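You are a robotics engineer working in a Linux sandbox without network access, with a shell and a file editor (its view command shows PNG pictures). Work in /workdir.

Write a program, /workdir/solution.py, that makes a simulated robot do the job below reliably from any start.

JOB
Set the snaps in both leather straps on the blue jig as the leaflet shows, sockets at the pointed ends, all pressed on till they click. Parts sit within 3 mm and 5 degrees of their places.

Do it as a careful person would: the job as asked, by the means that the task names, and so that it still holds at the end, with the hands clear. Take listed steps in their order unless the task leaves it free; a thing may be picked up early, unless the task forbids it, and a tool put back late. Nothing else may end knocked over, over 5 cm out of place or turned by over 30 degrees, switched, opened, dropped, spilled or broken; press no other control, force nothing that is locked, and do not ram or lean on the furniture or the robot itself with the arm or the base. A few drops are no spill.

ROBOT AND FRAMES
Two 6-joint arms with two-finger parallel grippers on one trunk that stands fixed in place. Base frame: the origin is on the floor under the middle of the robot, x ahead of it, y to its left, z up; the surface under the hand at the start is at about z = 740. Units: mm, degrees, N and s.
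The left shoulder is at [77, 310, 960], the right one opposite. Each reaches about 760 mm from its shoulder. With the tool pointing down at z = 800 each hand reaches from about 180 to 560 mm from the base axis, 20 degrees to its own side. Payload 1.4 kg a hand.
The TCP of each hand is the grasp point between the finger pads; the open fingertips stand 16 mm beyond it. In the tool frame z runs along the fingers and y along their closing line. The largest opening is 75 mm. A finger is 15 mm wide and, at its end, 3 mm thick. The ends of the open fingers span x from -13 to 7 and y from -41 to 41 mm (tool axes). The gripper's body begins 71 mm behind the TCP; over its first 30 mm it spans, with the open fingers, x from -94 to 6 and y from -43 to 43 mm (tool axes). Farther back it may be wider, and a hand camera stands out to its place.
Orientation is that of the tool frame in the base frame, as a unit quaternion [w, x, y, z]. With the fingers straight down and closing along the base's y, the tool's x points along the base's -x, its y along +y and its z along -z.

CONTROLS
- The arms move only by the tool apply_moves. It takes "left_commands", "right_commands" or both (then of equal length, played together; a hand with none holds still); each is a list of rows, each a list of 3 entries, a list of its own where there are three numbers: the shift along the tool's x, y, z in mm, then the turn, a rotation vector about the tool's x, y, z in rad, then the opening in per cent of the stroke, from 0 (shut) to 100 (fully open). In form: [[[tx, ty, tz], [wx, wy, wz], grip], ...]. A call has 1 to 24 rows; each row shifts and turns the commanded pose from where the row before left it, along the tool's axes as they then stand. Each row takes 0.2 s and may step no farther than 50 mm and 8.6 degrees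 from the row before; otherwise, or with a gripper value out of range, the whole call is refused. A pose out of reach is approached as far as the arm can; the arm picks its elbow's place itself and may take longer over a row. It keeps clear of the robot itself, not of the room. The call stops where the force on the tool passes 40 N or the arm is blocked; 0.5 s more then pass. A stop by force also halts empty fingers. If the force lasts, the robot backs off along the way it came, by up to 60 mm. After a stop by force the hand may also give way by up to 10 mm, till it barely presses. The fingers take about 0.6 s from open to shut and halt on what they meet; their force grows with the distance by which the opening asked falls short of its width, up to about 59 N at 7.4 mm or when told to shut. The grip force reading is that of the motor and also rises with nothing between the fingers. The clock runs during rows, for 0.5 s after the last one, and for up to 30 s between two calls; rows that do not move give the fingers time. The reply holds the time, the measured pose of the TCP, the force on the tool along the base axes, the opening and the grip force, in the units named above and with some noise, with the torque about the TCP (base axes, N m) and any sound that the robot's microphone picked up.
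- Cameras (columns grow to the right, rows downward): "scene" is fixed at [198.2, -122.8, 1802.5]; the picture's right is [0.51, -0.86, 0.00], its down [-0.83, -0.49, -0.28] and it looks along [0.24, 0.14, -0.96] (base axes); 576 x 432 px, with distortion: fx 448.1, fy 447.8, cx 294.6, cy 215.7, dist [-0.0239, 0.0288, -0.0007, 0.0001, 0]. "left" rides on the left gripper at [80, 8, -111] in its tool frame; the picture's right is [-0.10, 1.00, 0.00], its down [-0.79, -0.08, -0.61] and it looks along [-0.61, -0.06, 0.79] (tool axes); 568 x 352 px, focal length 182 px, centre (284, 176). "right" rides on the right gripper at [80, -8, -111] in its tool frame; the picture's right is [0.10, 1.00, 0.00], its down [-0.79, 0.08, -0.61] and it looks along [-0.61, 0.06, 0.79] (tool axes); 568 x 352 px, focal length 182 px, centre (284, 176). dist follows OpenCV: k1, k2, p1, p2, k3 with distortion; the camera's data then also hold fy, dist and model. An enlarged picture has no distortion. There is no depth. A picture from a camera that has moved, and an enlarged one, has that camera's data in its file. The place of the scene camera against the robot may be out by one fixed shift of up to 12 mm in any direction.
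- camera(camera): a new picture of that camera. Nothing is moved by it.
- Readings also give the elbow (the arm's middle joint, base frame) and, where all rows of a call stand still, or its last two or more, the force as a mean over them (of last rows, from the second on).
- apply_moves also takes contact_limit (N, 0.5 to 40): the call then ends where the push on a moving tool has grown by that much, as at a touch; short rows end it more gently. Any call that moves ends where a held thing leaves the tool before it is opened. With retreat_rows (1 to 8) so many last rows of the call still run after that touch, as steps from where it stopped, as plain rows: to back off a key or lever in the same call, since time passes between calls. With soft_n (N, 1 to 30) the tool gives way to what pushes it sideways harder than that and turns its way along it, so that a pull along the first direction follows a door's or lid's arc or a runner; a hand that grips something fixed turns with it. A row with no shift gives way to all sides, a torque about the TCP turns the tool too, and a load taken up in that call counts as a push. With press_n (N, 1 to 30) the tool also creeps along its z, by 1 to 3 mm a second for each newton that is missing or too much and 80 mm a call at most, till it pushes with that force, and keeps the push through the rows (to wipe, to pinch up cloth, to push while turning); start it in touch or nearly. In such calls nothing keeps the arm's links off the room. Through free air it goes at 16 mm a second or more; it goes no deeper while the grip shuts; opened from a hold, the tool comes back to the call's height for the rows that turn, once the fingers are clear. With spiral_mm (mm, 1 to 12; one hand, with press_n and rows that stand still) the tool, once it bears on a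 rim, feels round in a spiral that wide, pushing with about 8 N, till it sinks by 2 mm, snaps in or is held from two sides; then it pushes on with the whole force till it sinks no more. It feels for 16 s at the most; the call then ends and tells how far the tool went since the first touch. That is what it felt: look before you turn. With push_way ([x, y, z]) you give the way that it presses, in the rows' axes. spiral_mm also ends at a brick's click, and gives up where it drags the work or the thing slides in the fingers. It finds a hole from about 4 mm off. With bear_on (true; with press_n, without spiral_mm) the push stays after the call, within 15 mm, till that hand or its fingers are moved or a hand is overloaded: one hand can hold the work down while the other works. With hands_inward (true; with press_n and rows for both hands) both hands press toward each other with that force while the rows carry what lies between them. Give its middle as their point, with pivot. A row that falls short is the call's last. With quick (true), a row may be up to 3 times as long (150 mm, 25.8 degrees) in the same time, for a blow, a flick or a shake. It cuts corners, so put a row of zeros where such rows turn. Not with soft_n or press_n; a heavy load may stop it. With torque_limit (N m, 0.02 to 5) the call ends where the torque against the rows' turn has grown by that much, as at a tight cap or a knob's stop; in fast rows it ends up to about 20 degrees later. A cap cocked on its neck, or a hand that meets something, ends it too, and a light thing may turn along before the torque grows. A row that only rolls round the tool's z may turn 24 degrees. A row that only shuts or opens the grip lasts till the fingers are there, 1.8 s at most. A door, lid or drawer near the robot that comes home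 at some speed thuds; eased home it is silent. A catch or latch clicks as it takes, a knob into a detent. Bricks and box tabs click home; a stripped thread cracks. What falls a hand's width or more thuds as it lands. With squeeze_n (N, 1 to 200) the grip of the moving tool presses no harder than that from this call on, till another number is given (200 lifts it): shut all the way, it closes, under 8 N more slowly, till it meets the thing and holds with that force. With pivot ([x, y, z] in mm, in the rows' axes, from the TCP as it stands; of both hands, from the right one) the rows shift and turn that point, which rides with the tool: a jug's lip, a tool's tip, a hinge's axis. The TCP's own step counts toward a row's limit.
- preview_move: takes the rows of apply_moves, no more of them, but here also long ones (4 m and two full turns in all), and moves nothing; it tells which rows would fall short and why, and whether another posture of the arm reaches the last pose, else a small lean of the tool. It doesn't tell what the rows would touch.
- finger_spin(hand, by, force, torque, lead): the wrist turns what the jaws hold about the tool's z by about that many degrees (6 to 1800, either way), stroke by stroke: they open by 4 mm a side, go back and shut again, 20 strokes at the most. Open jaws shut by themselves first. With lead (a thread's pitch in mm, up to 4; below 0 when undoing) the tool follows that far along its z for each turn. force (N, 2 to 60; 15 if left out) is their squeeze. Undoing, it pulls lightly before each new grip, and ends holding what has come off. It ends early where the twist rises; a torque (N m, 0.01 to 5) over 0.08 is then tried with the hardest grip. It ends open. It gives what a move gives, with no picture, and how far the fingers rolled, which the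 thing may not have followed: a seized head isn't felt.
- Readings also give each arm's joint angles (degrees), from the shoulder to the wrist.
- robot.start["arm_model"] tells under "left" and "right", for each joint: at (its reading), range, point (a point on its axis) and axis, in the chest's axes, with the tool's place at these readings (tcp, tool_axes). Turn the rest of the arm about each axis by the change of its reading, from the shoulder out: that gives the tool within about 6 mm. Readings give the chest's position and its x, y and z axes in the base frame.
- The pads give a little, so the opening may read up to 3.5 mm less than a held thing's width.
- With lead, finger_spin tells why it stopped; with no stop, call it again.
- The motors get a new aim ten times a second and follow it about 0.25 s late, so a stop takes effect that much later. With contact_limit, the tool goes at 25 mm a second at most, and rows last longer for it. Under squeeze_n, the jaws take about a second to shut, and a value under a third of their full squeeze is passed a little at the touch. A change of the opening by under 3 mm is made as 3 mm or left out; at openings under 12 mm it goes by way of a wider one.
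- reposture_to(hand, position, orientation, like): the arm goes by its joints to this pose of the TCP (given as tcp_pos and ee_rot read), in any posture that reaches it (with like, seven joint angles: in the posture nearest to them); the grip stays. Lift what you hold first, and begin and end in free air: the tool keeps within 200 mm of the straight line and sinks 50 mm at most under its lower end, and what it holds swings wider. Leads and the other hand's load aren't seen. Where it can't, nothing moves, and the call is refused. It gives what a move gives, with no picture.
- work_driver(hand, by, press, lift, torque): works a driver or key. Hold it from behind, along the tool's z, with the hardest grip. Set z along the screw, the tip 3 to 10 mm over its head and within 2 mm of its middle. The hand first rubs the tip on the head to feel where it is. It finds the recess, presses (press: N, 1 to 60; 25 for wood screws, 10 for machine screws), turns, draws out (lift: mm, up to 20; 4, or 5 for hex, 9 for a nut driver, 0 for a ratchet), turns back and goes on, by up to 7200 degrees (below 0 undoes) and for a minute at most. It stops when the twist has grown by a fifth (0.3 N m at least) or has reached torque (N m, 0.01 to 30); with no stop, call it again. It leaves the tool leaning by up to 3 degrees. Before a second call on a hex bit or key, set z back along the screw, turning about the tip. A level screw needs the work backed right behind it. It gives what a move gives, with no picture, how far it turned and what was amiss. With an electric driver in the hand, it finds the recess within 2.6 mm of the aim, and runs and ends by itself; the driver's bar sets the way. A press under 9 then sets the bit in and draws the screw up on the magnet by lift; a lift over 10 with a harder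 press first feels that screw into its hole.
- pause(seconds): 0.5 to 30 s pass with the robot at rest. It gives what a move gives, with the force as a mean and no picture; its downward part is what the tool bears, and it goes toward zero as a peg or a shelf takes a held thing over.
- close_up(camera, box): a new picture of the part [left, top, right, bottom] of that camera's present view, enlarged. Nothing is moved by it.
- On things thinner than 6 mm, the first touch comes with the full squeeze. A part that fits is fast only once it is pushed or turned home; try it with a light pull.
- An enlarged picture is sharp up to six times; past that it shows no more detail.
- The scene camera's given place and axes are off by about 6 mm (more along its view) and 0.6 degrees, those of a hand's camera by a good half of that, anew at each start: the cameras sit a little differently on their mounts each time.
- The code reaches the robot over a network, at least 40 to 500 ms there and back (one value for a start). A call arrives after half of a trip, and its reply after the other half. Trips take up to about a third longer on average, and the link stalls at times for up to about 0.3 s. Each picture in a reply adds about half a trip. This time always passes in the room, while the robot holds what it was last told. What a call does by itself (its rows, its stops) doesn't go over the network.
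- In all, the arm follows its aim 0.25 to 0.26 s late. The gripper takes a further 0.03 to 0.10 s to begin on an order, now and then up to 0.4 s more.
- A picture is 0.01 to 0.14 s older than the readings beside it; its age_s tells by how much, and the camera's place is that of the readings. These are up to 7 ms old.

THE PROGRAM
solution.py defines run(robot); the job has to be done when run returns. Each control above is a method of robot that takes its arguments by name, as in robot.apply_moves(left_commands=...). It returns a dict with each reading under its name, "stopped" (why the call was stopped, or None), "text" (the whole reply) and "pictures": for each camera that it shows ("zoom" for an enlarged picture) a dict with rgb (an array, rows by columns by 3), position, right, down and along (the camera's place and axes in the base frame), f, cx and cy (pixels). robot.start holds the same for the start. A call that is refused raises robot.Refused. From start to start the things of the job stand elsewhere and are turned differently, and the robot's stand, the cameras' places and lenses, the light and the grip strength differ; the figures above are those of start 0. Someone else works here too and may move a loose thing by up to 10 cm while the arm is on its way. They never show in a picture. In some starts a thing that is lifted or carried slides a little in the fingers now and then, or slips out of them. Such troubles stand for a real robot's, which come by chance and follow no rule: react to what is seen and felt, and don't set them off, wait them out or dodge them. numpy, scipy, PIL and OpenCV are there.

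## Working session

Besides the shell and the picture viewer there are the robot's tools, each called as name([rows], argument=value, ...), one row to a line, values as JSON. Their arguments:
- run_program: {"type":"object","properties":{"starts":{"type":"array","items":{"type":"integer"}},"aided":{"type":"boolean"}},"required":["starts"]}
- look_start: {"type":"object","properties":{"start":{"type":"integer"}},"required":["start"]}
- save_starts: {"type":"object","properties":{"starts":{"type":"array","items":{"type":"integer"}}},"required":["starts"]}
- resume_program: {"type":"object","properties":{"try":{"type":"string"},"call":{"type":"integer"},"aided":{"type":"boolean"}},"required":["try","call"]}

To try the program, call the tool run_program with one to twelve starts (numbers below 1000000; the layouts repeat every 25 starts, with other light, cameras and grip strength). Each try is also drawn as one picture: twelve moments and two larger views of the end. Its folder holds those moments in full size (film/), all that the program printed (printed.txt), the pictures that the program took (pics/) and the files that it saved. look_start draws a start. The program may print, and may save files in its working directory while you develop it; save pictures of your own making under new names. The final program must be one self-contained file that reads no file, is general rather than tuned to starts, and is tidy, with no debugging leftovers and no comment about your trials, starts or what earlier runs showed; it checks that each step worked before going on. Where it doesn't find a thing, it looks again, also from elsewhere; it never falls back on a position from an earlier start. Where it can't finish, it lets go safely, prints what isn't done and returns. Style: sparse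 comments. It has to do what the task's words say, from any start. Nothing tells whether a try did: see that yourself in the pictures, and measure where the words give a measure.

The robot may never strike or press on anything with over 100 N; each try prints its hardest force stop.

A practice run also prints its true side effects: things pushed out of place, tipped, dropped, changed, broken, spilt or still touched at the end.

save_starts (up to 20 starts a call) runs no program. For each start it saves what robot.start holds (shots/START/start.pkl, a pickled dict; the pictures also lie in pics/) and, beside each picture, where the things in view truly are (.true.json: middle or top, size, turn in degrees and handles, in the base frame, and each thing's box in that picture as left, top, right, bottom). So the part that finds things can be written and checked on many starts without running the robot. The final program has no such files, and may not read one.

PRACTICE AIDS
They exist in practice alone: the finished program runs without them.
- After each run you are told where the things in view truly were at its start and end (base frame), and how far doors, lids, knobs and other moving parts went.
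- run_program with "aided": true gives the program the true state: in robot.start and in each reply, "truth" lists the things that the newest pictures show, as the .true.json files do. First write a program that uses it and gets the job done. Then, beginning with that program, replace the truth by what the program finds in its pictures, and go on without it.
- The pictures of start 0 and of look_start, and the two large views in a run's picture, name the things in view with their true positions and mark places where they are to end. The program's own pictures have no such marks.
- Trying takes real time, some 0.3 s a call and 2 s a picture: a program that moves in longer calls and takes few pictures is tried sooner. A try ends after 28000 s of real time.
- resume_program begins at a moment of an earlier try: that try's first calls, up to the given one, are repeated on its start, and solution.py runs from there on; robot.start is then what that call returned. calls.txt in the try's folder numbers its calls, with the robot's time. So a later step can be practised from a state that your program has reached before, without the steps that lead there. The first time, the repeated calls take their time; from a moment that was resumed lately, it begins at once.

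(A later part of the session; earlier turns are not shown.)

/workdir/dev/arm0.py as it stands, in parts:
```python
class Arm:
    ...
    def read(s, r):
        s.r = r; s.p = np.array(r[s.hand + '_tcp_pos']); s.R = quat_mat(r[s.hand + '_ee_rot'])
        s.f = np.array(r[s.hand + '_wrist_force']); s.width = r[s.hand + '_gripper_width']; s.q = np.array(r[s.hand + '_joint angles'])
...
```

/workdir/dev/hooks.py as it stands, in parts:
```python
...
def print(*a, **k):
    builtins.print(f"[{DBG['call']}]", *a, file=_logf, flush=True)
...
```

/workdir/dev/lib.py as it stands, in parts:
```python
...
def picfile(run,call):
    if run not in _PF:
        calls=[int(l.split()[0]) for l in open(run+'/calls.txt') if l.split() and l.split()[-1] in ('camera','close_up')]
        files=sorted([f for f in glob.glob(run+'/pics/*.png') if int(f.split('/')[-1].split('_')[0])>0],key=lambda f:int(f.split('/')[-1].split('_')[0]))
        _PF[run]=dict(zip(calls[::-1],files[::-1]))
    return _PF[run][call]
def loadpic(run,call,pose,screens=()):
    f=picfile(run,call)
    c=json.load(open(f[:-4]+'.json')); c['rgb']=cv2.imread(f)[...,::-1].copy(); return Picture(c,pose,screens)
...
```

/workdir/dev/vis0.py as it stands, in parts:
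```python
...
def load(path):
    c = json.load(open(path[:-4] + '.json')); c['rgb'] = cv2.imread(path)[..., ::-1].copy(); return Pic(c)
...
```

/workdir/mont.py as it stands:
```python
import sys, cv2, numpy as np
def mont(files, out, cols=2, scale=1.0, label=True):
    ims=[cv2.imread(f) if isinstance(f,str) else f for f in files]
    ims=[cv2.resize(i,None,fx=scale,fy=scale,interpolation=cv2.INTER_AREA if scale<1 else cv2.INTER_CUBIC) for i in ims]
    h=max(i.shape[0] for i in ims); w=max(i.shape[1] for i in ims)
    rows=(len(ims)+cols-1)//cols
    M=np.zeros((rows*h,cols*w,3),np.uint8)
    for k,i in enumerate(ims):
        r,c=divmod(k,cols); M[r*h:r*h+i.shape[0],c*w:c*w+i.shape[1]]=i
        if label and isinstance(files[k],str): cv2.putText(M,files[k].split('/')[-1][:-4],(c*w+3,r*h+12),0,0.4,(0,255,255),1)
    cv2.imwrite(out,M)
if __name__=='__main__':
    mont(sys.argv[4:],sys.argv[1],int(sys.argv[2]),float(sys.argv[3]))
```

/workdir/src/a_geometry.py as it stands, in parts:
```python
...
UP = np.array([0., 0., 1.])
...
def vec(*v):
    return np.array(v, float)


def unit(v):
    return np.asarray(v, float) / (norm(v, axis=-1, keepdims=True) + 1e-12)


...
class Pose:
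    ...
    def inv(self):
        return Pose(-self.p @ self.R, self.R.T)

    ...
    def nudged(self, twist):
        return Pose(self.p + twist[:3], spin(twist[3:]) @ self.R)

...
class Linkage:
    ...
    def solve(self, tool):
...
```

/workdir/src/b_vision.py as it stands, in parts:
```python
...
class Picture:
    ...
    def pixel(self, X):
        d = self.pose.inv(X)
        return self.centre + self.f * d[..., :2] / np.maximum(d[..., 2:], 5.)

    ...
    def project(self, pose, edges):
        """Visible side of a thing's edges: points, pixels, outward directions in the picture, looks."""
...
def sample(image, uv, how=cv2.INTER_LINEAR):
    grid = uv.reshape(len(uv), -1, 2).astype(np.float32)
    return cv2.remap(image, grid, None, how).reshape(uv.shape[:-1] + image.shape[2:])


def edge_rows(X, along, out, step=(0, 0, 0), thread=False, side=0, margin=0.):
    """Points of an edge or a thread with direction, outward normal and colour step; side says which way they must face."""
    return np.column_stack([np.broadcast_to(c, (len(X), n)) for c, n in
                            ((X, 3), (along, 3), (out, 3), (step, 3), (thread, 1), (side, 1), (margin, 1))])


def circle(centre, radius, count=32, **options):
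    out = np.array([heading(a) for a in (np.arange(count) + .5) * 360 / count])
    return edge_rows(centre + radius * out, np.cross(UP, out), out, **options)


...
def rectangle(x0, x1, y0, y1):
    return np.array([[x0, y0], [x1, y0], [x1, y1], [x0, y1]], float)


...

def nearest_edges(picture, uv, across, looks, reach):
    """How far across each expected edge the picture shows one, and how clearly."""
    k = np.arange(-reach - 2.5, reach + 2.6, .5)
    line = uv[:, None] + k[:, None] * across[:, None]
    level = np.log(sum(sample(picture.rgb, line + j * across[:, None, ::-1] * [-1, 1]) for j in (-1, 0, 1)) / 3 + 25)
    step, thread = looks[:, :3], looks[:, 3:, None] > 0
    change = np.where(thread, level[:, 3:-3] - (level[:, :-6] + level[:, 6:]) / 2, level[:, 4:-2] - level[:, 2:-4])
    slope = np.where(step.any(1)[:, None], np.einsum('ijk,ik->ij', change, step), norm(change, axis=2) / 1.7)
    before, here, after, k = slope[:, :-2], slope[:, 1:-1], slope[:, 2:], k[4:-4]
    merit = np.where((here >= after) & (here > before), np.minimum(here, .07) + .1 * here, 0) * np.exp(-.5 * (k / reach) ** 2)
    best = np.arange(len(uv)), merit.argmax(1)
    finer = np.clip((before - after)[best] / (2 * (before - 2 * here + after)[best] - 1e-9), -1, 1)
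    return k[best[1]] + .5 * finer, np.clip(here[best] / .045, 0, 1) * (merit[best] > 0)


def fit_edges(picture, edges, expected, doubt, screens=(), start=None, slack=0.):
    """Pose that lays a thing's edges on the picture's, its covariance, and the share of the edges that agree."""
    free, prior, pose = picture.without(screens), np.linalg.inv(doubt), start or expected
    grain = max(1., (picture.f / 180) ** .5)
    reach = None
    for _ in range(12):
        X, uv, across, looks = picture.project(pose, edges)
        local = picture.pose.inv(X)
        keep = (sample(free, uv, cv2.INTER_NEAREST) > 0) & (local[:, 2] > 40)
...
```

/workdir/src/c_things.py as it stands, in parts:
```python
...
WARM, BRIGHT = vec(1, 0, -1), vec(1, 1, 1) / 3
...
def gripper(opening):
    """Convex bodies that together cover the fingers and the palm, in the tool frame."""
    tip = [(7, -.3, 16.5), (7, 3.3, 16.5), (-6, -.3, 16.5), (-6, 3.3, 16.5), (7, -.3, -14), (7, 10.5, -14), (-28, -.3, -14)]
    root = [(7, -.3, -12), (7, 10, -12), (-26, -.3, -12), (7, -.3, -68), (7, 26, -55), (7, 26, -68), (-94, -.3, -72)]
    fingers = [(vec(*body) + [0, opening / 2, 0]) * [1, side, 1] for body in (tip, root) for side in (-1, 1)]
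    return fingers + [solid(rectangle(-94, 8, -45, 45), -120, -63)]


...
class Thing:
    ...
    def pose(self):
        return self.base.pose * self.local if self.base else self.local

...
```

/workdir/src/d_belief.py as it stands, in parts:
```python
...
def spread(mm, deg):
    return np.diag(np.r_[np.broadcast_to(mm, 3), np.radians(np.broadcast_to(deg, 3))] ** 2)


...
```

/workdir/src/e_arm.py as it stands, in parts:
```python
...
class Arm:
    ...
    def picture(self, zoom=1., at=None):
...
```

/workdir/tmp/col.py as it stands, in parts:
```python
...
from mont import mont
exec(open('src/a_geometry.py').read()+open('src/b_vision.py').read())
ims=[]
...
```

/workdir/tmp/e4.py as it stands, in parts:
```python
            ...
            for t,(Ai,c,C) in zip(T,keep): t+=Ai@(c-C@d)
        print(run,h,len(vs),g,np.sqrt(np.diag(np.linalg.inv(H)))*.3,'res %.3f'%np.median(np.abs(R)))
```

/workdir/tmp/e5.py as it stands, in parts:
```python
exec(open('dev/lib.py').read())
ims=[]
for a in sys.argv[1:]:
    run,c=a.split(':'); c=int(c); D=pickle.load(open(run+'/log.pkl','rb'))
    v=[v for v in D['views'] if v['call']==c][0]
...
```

View /workdir/tmp/a.png

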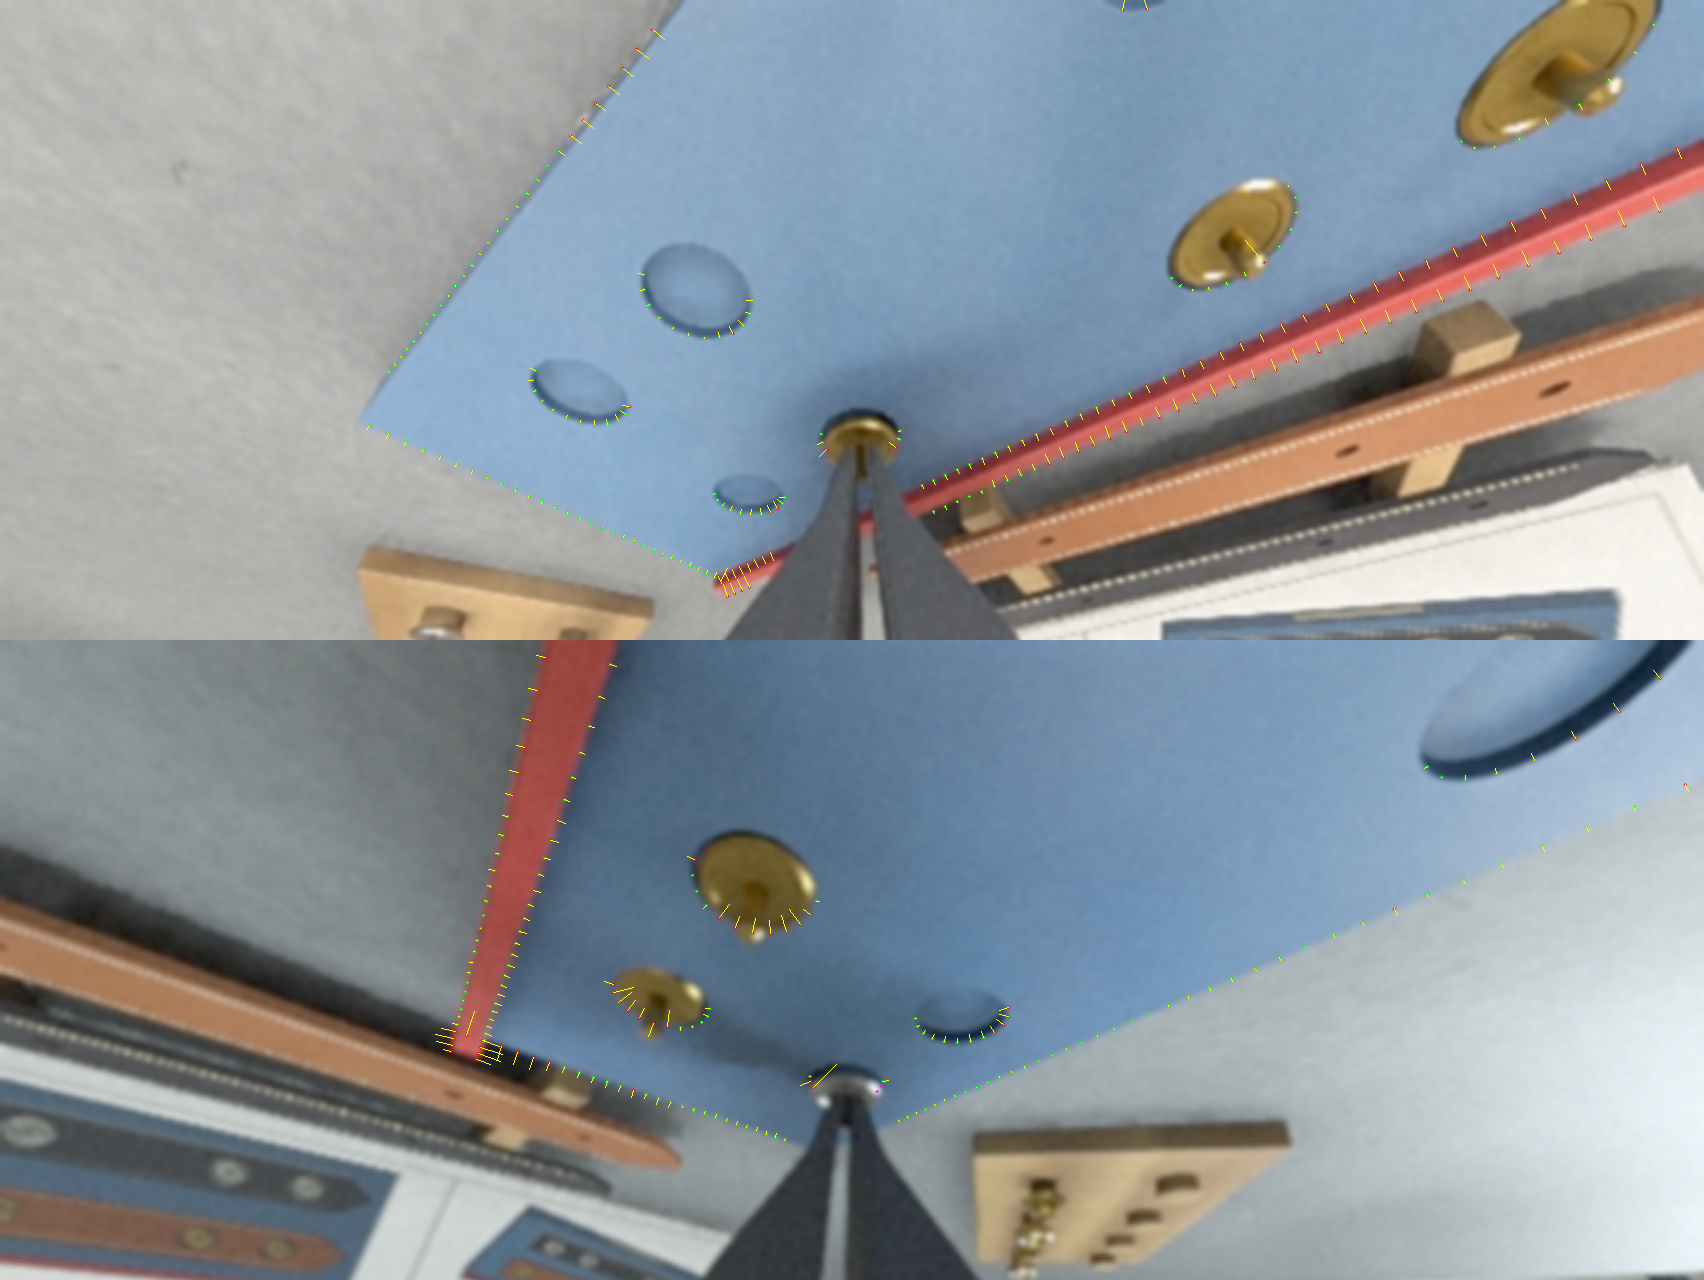

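```bash
cd /workdir && cat > tmp/j4.py <<'E'
exec(open('dev/lib.py').read())
names='hl y0 y1 f0 fh H r xa xb ra rb fl f1'.split()
g0=vec(135,-59,59,53,6,16,10.5,43,85,24,-30,135,59)
def model(g):
    hl,y0,y1,f0,fh,H,r,xa,xb,ra,rb,fl,f1=g
    def seg(a,b,n,**o): 
        X=a+np.outer((np.arange(n)+.5)/n*.94+.03,b-a); return edge_rows(X,unit(b-a),np.cross(unit(b-a),UP),**o)
    O=rectangle(-hl,hl,y0,y1); E=[];T=[]
    for k,(a,b) in enumerate(zip(O,np.roll(O,-1,0))):
        n=60 if k%2==0 else 26
        if k!=2: E+=[seg(vec(*a,0),vec(*b,0),n,step=WARM,side=-1,margin=.02),seg(vec(*a,0),vec(*b,0),n,step=-BRIGHT,side=1,margin=.25)]; T+=[0]*n+[1]*n
        E+=[seg(vec(*a,-H),vec(*b,-H),n,step=WARM,side=1,margin=.15)]; T+=[2]*n
    for way,y in ((1,f0),(-1,f1)):
        for z,side in ((fh,-1),(0,1)): E+=[seg(vec(-fl*way,y,z),vec(fl*way,y,z),60,step=-WARM,side=side)]; T+=[3 if (side<0 and way<0) else 4]*60
    for x in (-xb,-xa,xa,xb):
        for y in (ra,rb): E+=[circle(vec(x,y,0),r,24,step=BRIGHT,side=-1,margin=.15)]; T+=[5]*24
    return np.vstack(E),np.array(T)
vs=[]; E,T=model(g0)
for run in sys.argv[1:]:
  D=pickle.load(open(run+'/log.pkl','rb'))
  for v in D['views']:
    if v['thing'] not in (0,'jig'): continue
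    pic=loadpic(run,v['call'],Pose(*v['mount']),gripper(v['w'])); B=Pose(*v['rel'])
    B,_,q=fit_edges(pic,E,B,spread(4,2))
    vis=E[:,13]*np.sum(E[:,6:9]*unit(B.inv(pic.pose.p)-E[:,:3]),1)>=E[:,14]
    X,uv,ac,st=pic.project(B,E); gap,cl=nearest_edges(pic,uv,ac,st,2.5); k=(sample(pic.free,uv,0)>0)&(cl>.6)
    # only empty pockets: blue just inside
    ins=sample(pic.rgb,uv-3*ac); k&=(T[vis]!=5)|(ins[:,2]>1.2*ins[:,0])
    vs.append((pic,B,np.nonzero(vis)[0][k],(uv+gap[:,None]*ac)[k],ac[k]))
print(len(vs))
def one(o,M,b,t):
    p,B,i,uv,ac=o; return np.sum((p.pixel(B.nudged(t*[1,1,1,.01,.01,.01])(M[i]))-uv)*ac,1)+b[T[i]]
n=len(g0)
for fixed in ('all','xb ra fl','hl xa xb ra rb y0 fl'):
    g=np.r_[g0,np.zeros(6)]; TT=[np.zeros(6) for o in vs]
    for it in range(6):
        H=np.diag([1e9 if fixed=='all' or a in fixed.split() else 1e-2 for a in names]+[1e-2]*6); b=np.zeros(n+6); keep=[]; R=[]
        M=model(g[:n])[0][:,:3]; Ms=[model(g[:n]+d*.01)[0][:,:3] for d in np.eye(n)]
        for o,t in zip(vs,TT):
            r=one(o,M,g[n:],t); J=np.array([(one(o,m,g[n:],t)-r)/.01 for m in Ms]+[(one(o,M,g[n:]+d[:6]*.01,t+d[6:]*.01)-r)/.01 for d in np.eye(12)]).T; w=1/(1+(r/.3)**2); R+=list(r)
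            m=n+6; A=J.T*w@J; c=-J.T@(w*r); Ai=np.linalg.inv(A[m:,m:]+np.eye(6)*1e-3); H+=A[:m,:m]-A[:m,m:]@Ai@A[m:,:m]; b+=c[:m]-A[:m,m:]@Ai@c[m:]; keep.append((Ai,c[m:],A[m:,:m]))
        d=np.linalg.solve(H,b); g+=d
        for t,(Ai,c,C) in zip(TT,keep): t+=Ai@(c-C@d)
    print(dict(zip(names,g.round(2).tolist())),g[n:],'res %.3f'%np.median(np.abs(R)))
E
python3 tmp/j4.py runs/011_start2; python3 tmp/j4.py runs/011_start9;  python3 tmp/j4.py runs/011_start9 runs/011_start2
```

```text
25
{'hl': 135.0, 'y0': -59.0, 'y1': 59.0, 'f0': 53.0, 'fh': 6.0, 'H': 16.0, 'r': 10.5, 'xa': 43.0, 'xb': 85.0, 'ra': 24.0, 'rb': -30.0, 'fl': 135.0, 'f1': 59.0} [ 0.44  0.    0.   -0.4  -0.64 -0.17] res 0.130
{'hl': 134.95, 'y0': -58.71, 'y1': 68.05, 'f0': 53.55, 'fh': 4.65, 'H': 16.0, 'r': 10.56, 'xa': 42.98, 'xb': 85.0, 'ra': 24.0, 'rb': -29.58, 'fl': 135.0, 'f1': 59.83} [ 0.31  0.    0.   -0.3  -0.12 -0.29] res 0.106
{'hl': 135.0, 'y0': -59.0, 'y1': 66.57, 'f0': 53.54, 'fh': 4.72, 'H': 16.0, 'r': 10.37, 'xa': 43.0, 'xb': 85.0, 'ra': 24.0, 'rb': -30.0, 'fl': 135.0, 'f1': 59.83} [ 0.52  0.    0.   -0.25 -0.18  0.  ] res 0.108
20
{'hl': 135.0, 'y0': -59.0, 'y1': 59.0, 'f0': 53.0, 'fh': 6.0, 'H': 16.0, 'r': 10.5, 'xa': 43.0, 'xb': 85.0, 'ra': 24.0, 'rb': -30.0, 'fl': 135.0, 'f1': 59.0} [ 0.24  0.    0.   -0.07 -1.6  -0.09] res 0.097
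{'hl': 135.26, 'y0': -61.11, 'y1': 59.61, 'f0': 53.58, 'fh': 5.74, 'H': 16.0, 'r': 10.35, 'xa': 42.98, 'xb': 85.0, 'ra': 24.0, 'rb': -30.15, 'fl': 135.0, 'f1': 58.8} [ 0.27  0.    0.    0.47 -1.34  0.19] res 0.089
{'hl': 135.0, 'y0': -59.0, 'y1': 60.01, 'f0': 53.24, 'fh': 5.71, 'H': 16.0, 'r': 10.29, 'xa': 43.0, 'xb': 85.0, 'ra': 24.0, 'rb': -30.0, 'fl': 135.0, 'f1': 58.43} [ 0.47  0.    0.    0.76 -1.6   0.25] res 0.089
45
{'hl': 135.0, 'y0': -59.0, 'y1': 59.0, 'f0': 53.0, 'fh': 6.0, 'H': 16.0, 'r': 10.5, 'xa': 43.0, 'xb': 85.0, 'ra': 24.0, 'rb': -30.0, 'fl': 135.0, 'f1': 59.0} [ 0.28  0.    0.   -0.12 -1.2  -0.16] res 0.125
{'hl': 134.9, 'y0': -58.93, 'y1': 48.89, 'f0': 52.88, 'fh': 4.71, 'H': 16.0, 'r': 10.51, 'xa': 42.99, 'xb': 85.0, 'ra': 24.0, 'rb': -29.85, 'fl': 135.0, 'f1': 59.36} [ 0.21  0.    0.    0.34 -1.15 -0.31] res 0.117
{'hl': 135.0, 'y0': -59.0, 'y1': 50.11, 'f0': 52.87, 'fh': 4.74, 'H': 16.0, 'r': 10.43, 'xa': 43.0, 'xb': 85.0, 'ra': 24.0, 'rb': -30.0, 'fl': 135.0, 'f1': 59.36} [ 0.29  0.    0.    0.44 -1.25 -0.14] res 0.116
```

```bash
cd /workdir && cat > tmp/e6.py <<'E'
exec(open('dev/lib.py').read())
ims=[]
for run,c,(u,v) in (('runs/011_start9',153,(470,75)),('runs/011_start9',153,(230,190)),('runs/011_start2',271,(185,40)),('runs/011_start2',271,(155,130))):
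    im=cv2.imread(picfile(run,c))[v-25:v+25,u-25:u+25]; ims.append(cv2.resize(im,None,fx=8,fy=8,interpolation=cv2.INTER_NEAREST))
    if v==75: print(im[10:40,25][:,::-1].T)
    if v==40: print(im[25,8:45][:,::-1].T)
cv2.imwrite('tmp/a.png',np.hstack(ims))
E
python3 tmp/e6.py
```

```text
[[102  99  99  96  91  94  98  99 100  99  99  99  99  98 102 103 102 103 100  95  98  94  98  96  91  87  79  82  91  94]
 [133 129 129 126 120 125 129 130 129 130 128 128 130 131 132 132 131 131 125 123 126 121 125 123 120 113 108 104  94  68]
 [164 160 160 158 154 157 160 162 163 162 162 159 164 163 163 164 161 161 158 156 161 156 158 154 152 145 138 133 119  86]]
[[ 58  51  58  76  95 107 120 132 132 133 134 134 135 131 128 131 131 132 131 132 133 132 130 119  88  56  39  36  37  34  37  43  39  38  41  42  43]
 [ 64  56  57  59  55  44  41  47  48  47  49  49  50  44  41  45  46  45  42  42  44  43  46  48  46  43  47  53  56  54  55  60  58  58  60  60  62]
 [ 65  57  58  58  54  40  37  42  42  43  43  43  44  38  36  39  40  40  39  37  37  38  42  51  57  60  67  73  77  76  77  81  79  78  80  83  86]]
```

View /workdir/tmp/a.png

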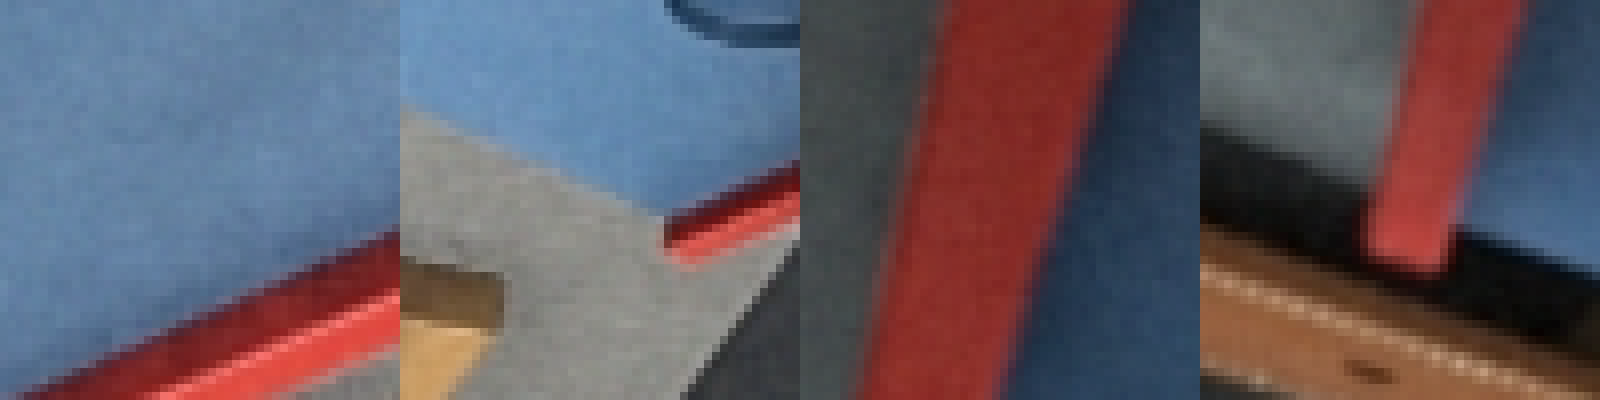

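```bash
cd /workdir && python3 - <<'E'
s=open('src/b_vision.py').read()
old=s[s.index("def nearest_edges"):s.index("def fit_edges")]
new='''def peaks(profile):
    """For the inner samples of each row: whether it is a peak, and where between the samples that lies."""
    before, here, after = profile[:, :-2], profile[:, 1:-1], profile[:, 2:]
    return (here >= after) & (here > before), np.clip((before - after) / (2 * (before - 2 * here + after) - 1e-9), -1, 1)


def nearest_edges(picture, uv, across, looks, reach):
    """How far across each expected edge the picture shows one, and how clearly: told by colour, placed by brightness."""
    k = np.arange(-reach - 2.5, reach + 2.6, .5)
    line = uv[:, None] + k[:, None] * across[:, None]
    colour = sum(sample(picture.rgb, line + j * across[:, None, ::-1] * [-1, 1]) for j in (-1, 0, 1)) / 3
    level, step, thread = np.log(colour + 25), looks[:, :3], looks[:, 3:] > 0
    change = np.where(thread[..., None], level[:, 3:-3] - (level[:, :-6] + level[:, 6:]) / 2, level[:, 4:-2] - level[:, 2:-4])
    slope = np.where(step.any(1)[:, None], np.einsum('ijk,ik->ij', change, step), norm(change, axis=2) / 1.7)
    rows, k, strength = np.arange(len(uv)), k[4:-4], slope[:, 1:-1]
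    merit = peaks(slope)[0] * (np.minimum(strength, .07) + .1 * strength) * np.exp(-.5 * (k / reach) ** 2)
    best = merit.argmax(1)
    clear = np.clip(strength[rows, best] / .045, 0, 1) * (merit[rows, best] > 0)
    rise = colour[:, 4:-2] ** GAM - colour[:, 2:-4] ** GAM
    sharp = np.where(thread, slope, np.hypot(LW * rise @ LUMA, rise[..., 0] - rise[..., 2]))
    peak, finer = peaks(sharp)
    near = peak * sharp[:, 1:-1] * np.maximum(1 - ((k - k[best, None]) / 2) ** 2, 0)
    best = near.argmax(1)
    return k[best] + .5 * finer[rows, best], clear * (near[rows, best] > 0)


GAM, LW, LUMA = 1, 3, vec(.3, .59, .11)
'''
s=s.replace(old,new)
open('src/b_vision.py','w').write(s)
s=open('tmp/j4.py').read()
s=s.replace("vs=[]; E,T","GAM,LW=float(sys.argv.pop(1)),float(sys.argv.pop(1))\nvs=[]; E,T").replace("('all','xb ra fl','hl xa xb ra rb y0 fl')","('all','hl xa xb ra rb y0 fl y1 H')").replace("print(dict(zip(names,g.round(2).tolist())),","print({a:b for a,b in zip(names,g.round(2).tolist()) if fixed!='all' and a not in fixed.split()},")
open('tmp/j4.py','w').write(s)
E
for p in "1 3" "2 3" "1 6" "1.5 1.5"; do echo $p; python3 tmp/j4.py $p runs/011_start9 runs/011_start2; done
```

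```text
1 3
45
{} [ 0.13  0.    0.   -0.24 -0.73 -0.1 ] res 0.098
{'f0': 53.43, 'fh': 5.04, 'r': 10.59, 'f1': 59.48} [ 0.07  0.    0.    0.02 -0.32 -0.23] res 0.084
2 3
45
{} [ 0.03  0.    0.   -0.25 -0.58  0.1 ] res 0.096
{'f0': 53.48, 'fh': 5.52, 'r': 10.66, 'f1': 59.07} [-0.09  0.    0.   -0.08 -0.03 -0.16] res 0.089
1 6
45
{} [ 0.11  0.    0.   -0.31 -0.69 -0.12] res 0.116
{'f0': 53.57, 'fh': 4.9, 'r': 10.58, 'f1': 59.58} [ 0.06  0.    0.    0.   -0.22 -0.22] res 0.108
1.5 1.5
45
{} [ 0.07  0.    0.   -0.2  -0.65  0.01] res 0.075
{'f0': 53.36, 'fh': 5.33, 'r': 10.62, 'f1': 59.24} [-0.01  0.    0.    0.01 -0.25 -0.18] res 0.064
```

```bash
cd /workdir && for p in "2 1.5" "2 1" "1.5 1"; do echo $p; python3 tmp/j4.py $p runs/011_start9 runs/011_start2; done
```

```text
2 1.5
45
{} [ 0.04  0.    0.   -0.24 -0.59  0.1 ] res 0.088
{'f0': 53.51, 'fh': 5.53, 'r': 10.65, 'f1': 59.12} [-0.08  0.    0.   -0.1  -0.04 -0.14] res 0.082
2 1
45
{} [ 0.04  0.    0.   -0.23 -0.6   0.1 ] res 0.086
{'f0': 53.53, 'fh': 5.53, 'r': 10.64, 'f1': 59.15} [-0.07  0.    0.   -0.1  -0.03 -0.13] res 0.082
1.5 1
45
{} [ 0.08  0.    0.   -0.19 -0.67  0.01] res 0.071
{'f0': 53.34, 'fh': 5.32, 'r': 10.61, 'f1': 59.25} [ 0.    0.    0.    0.02 -0.29 -0.17] res 0.062
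```

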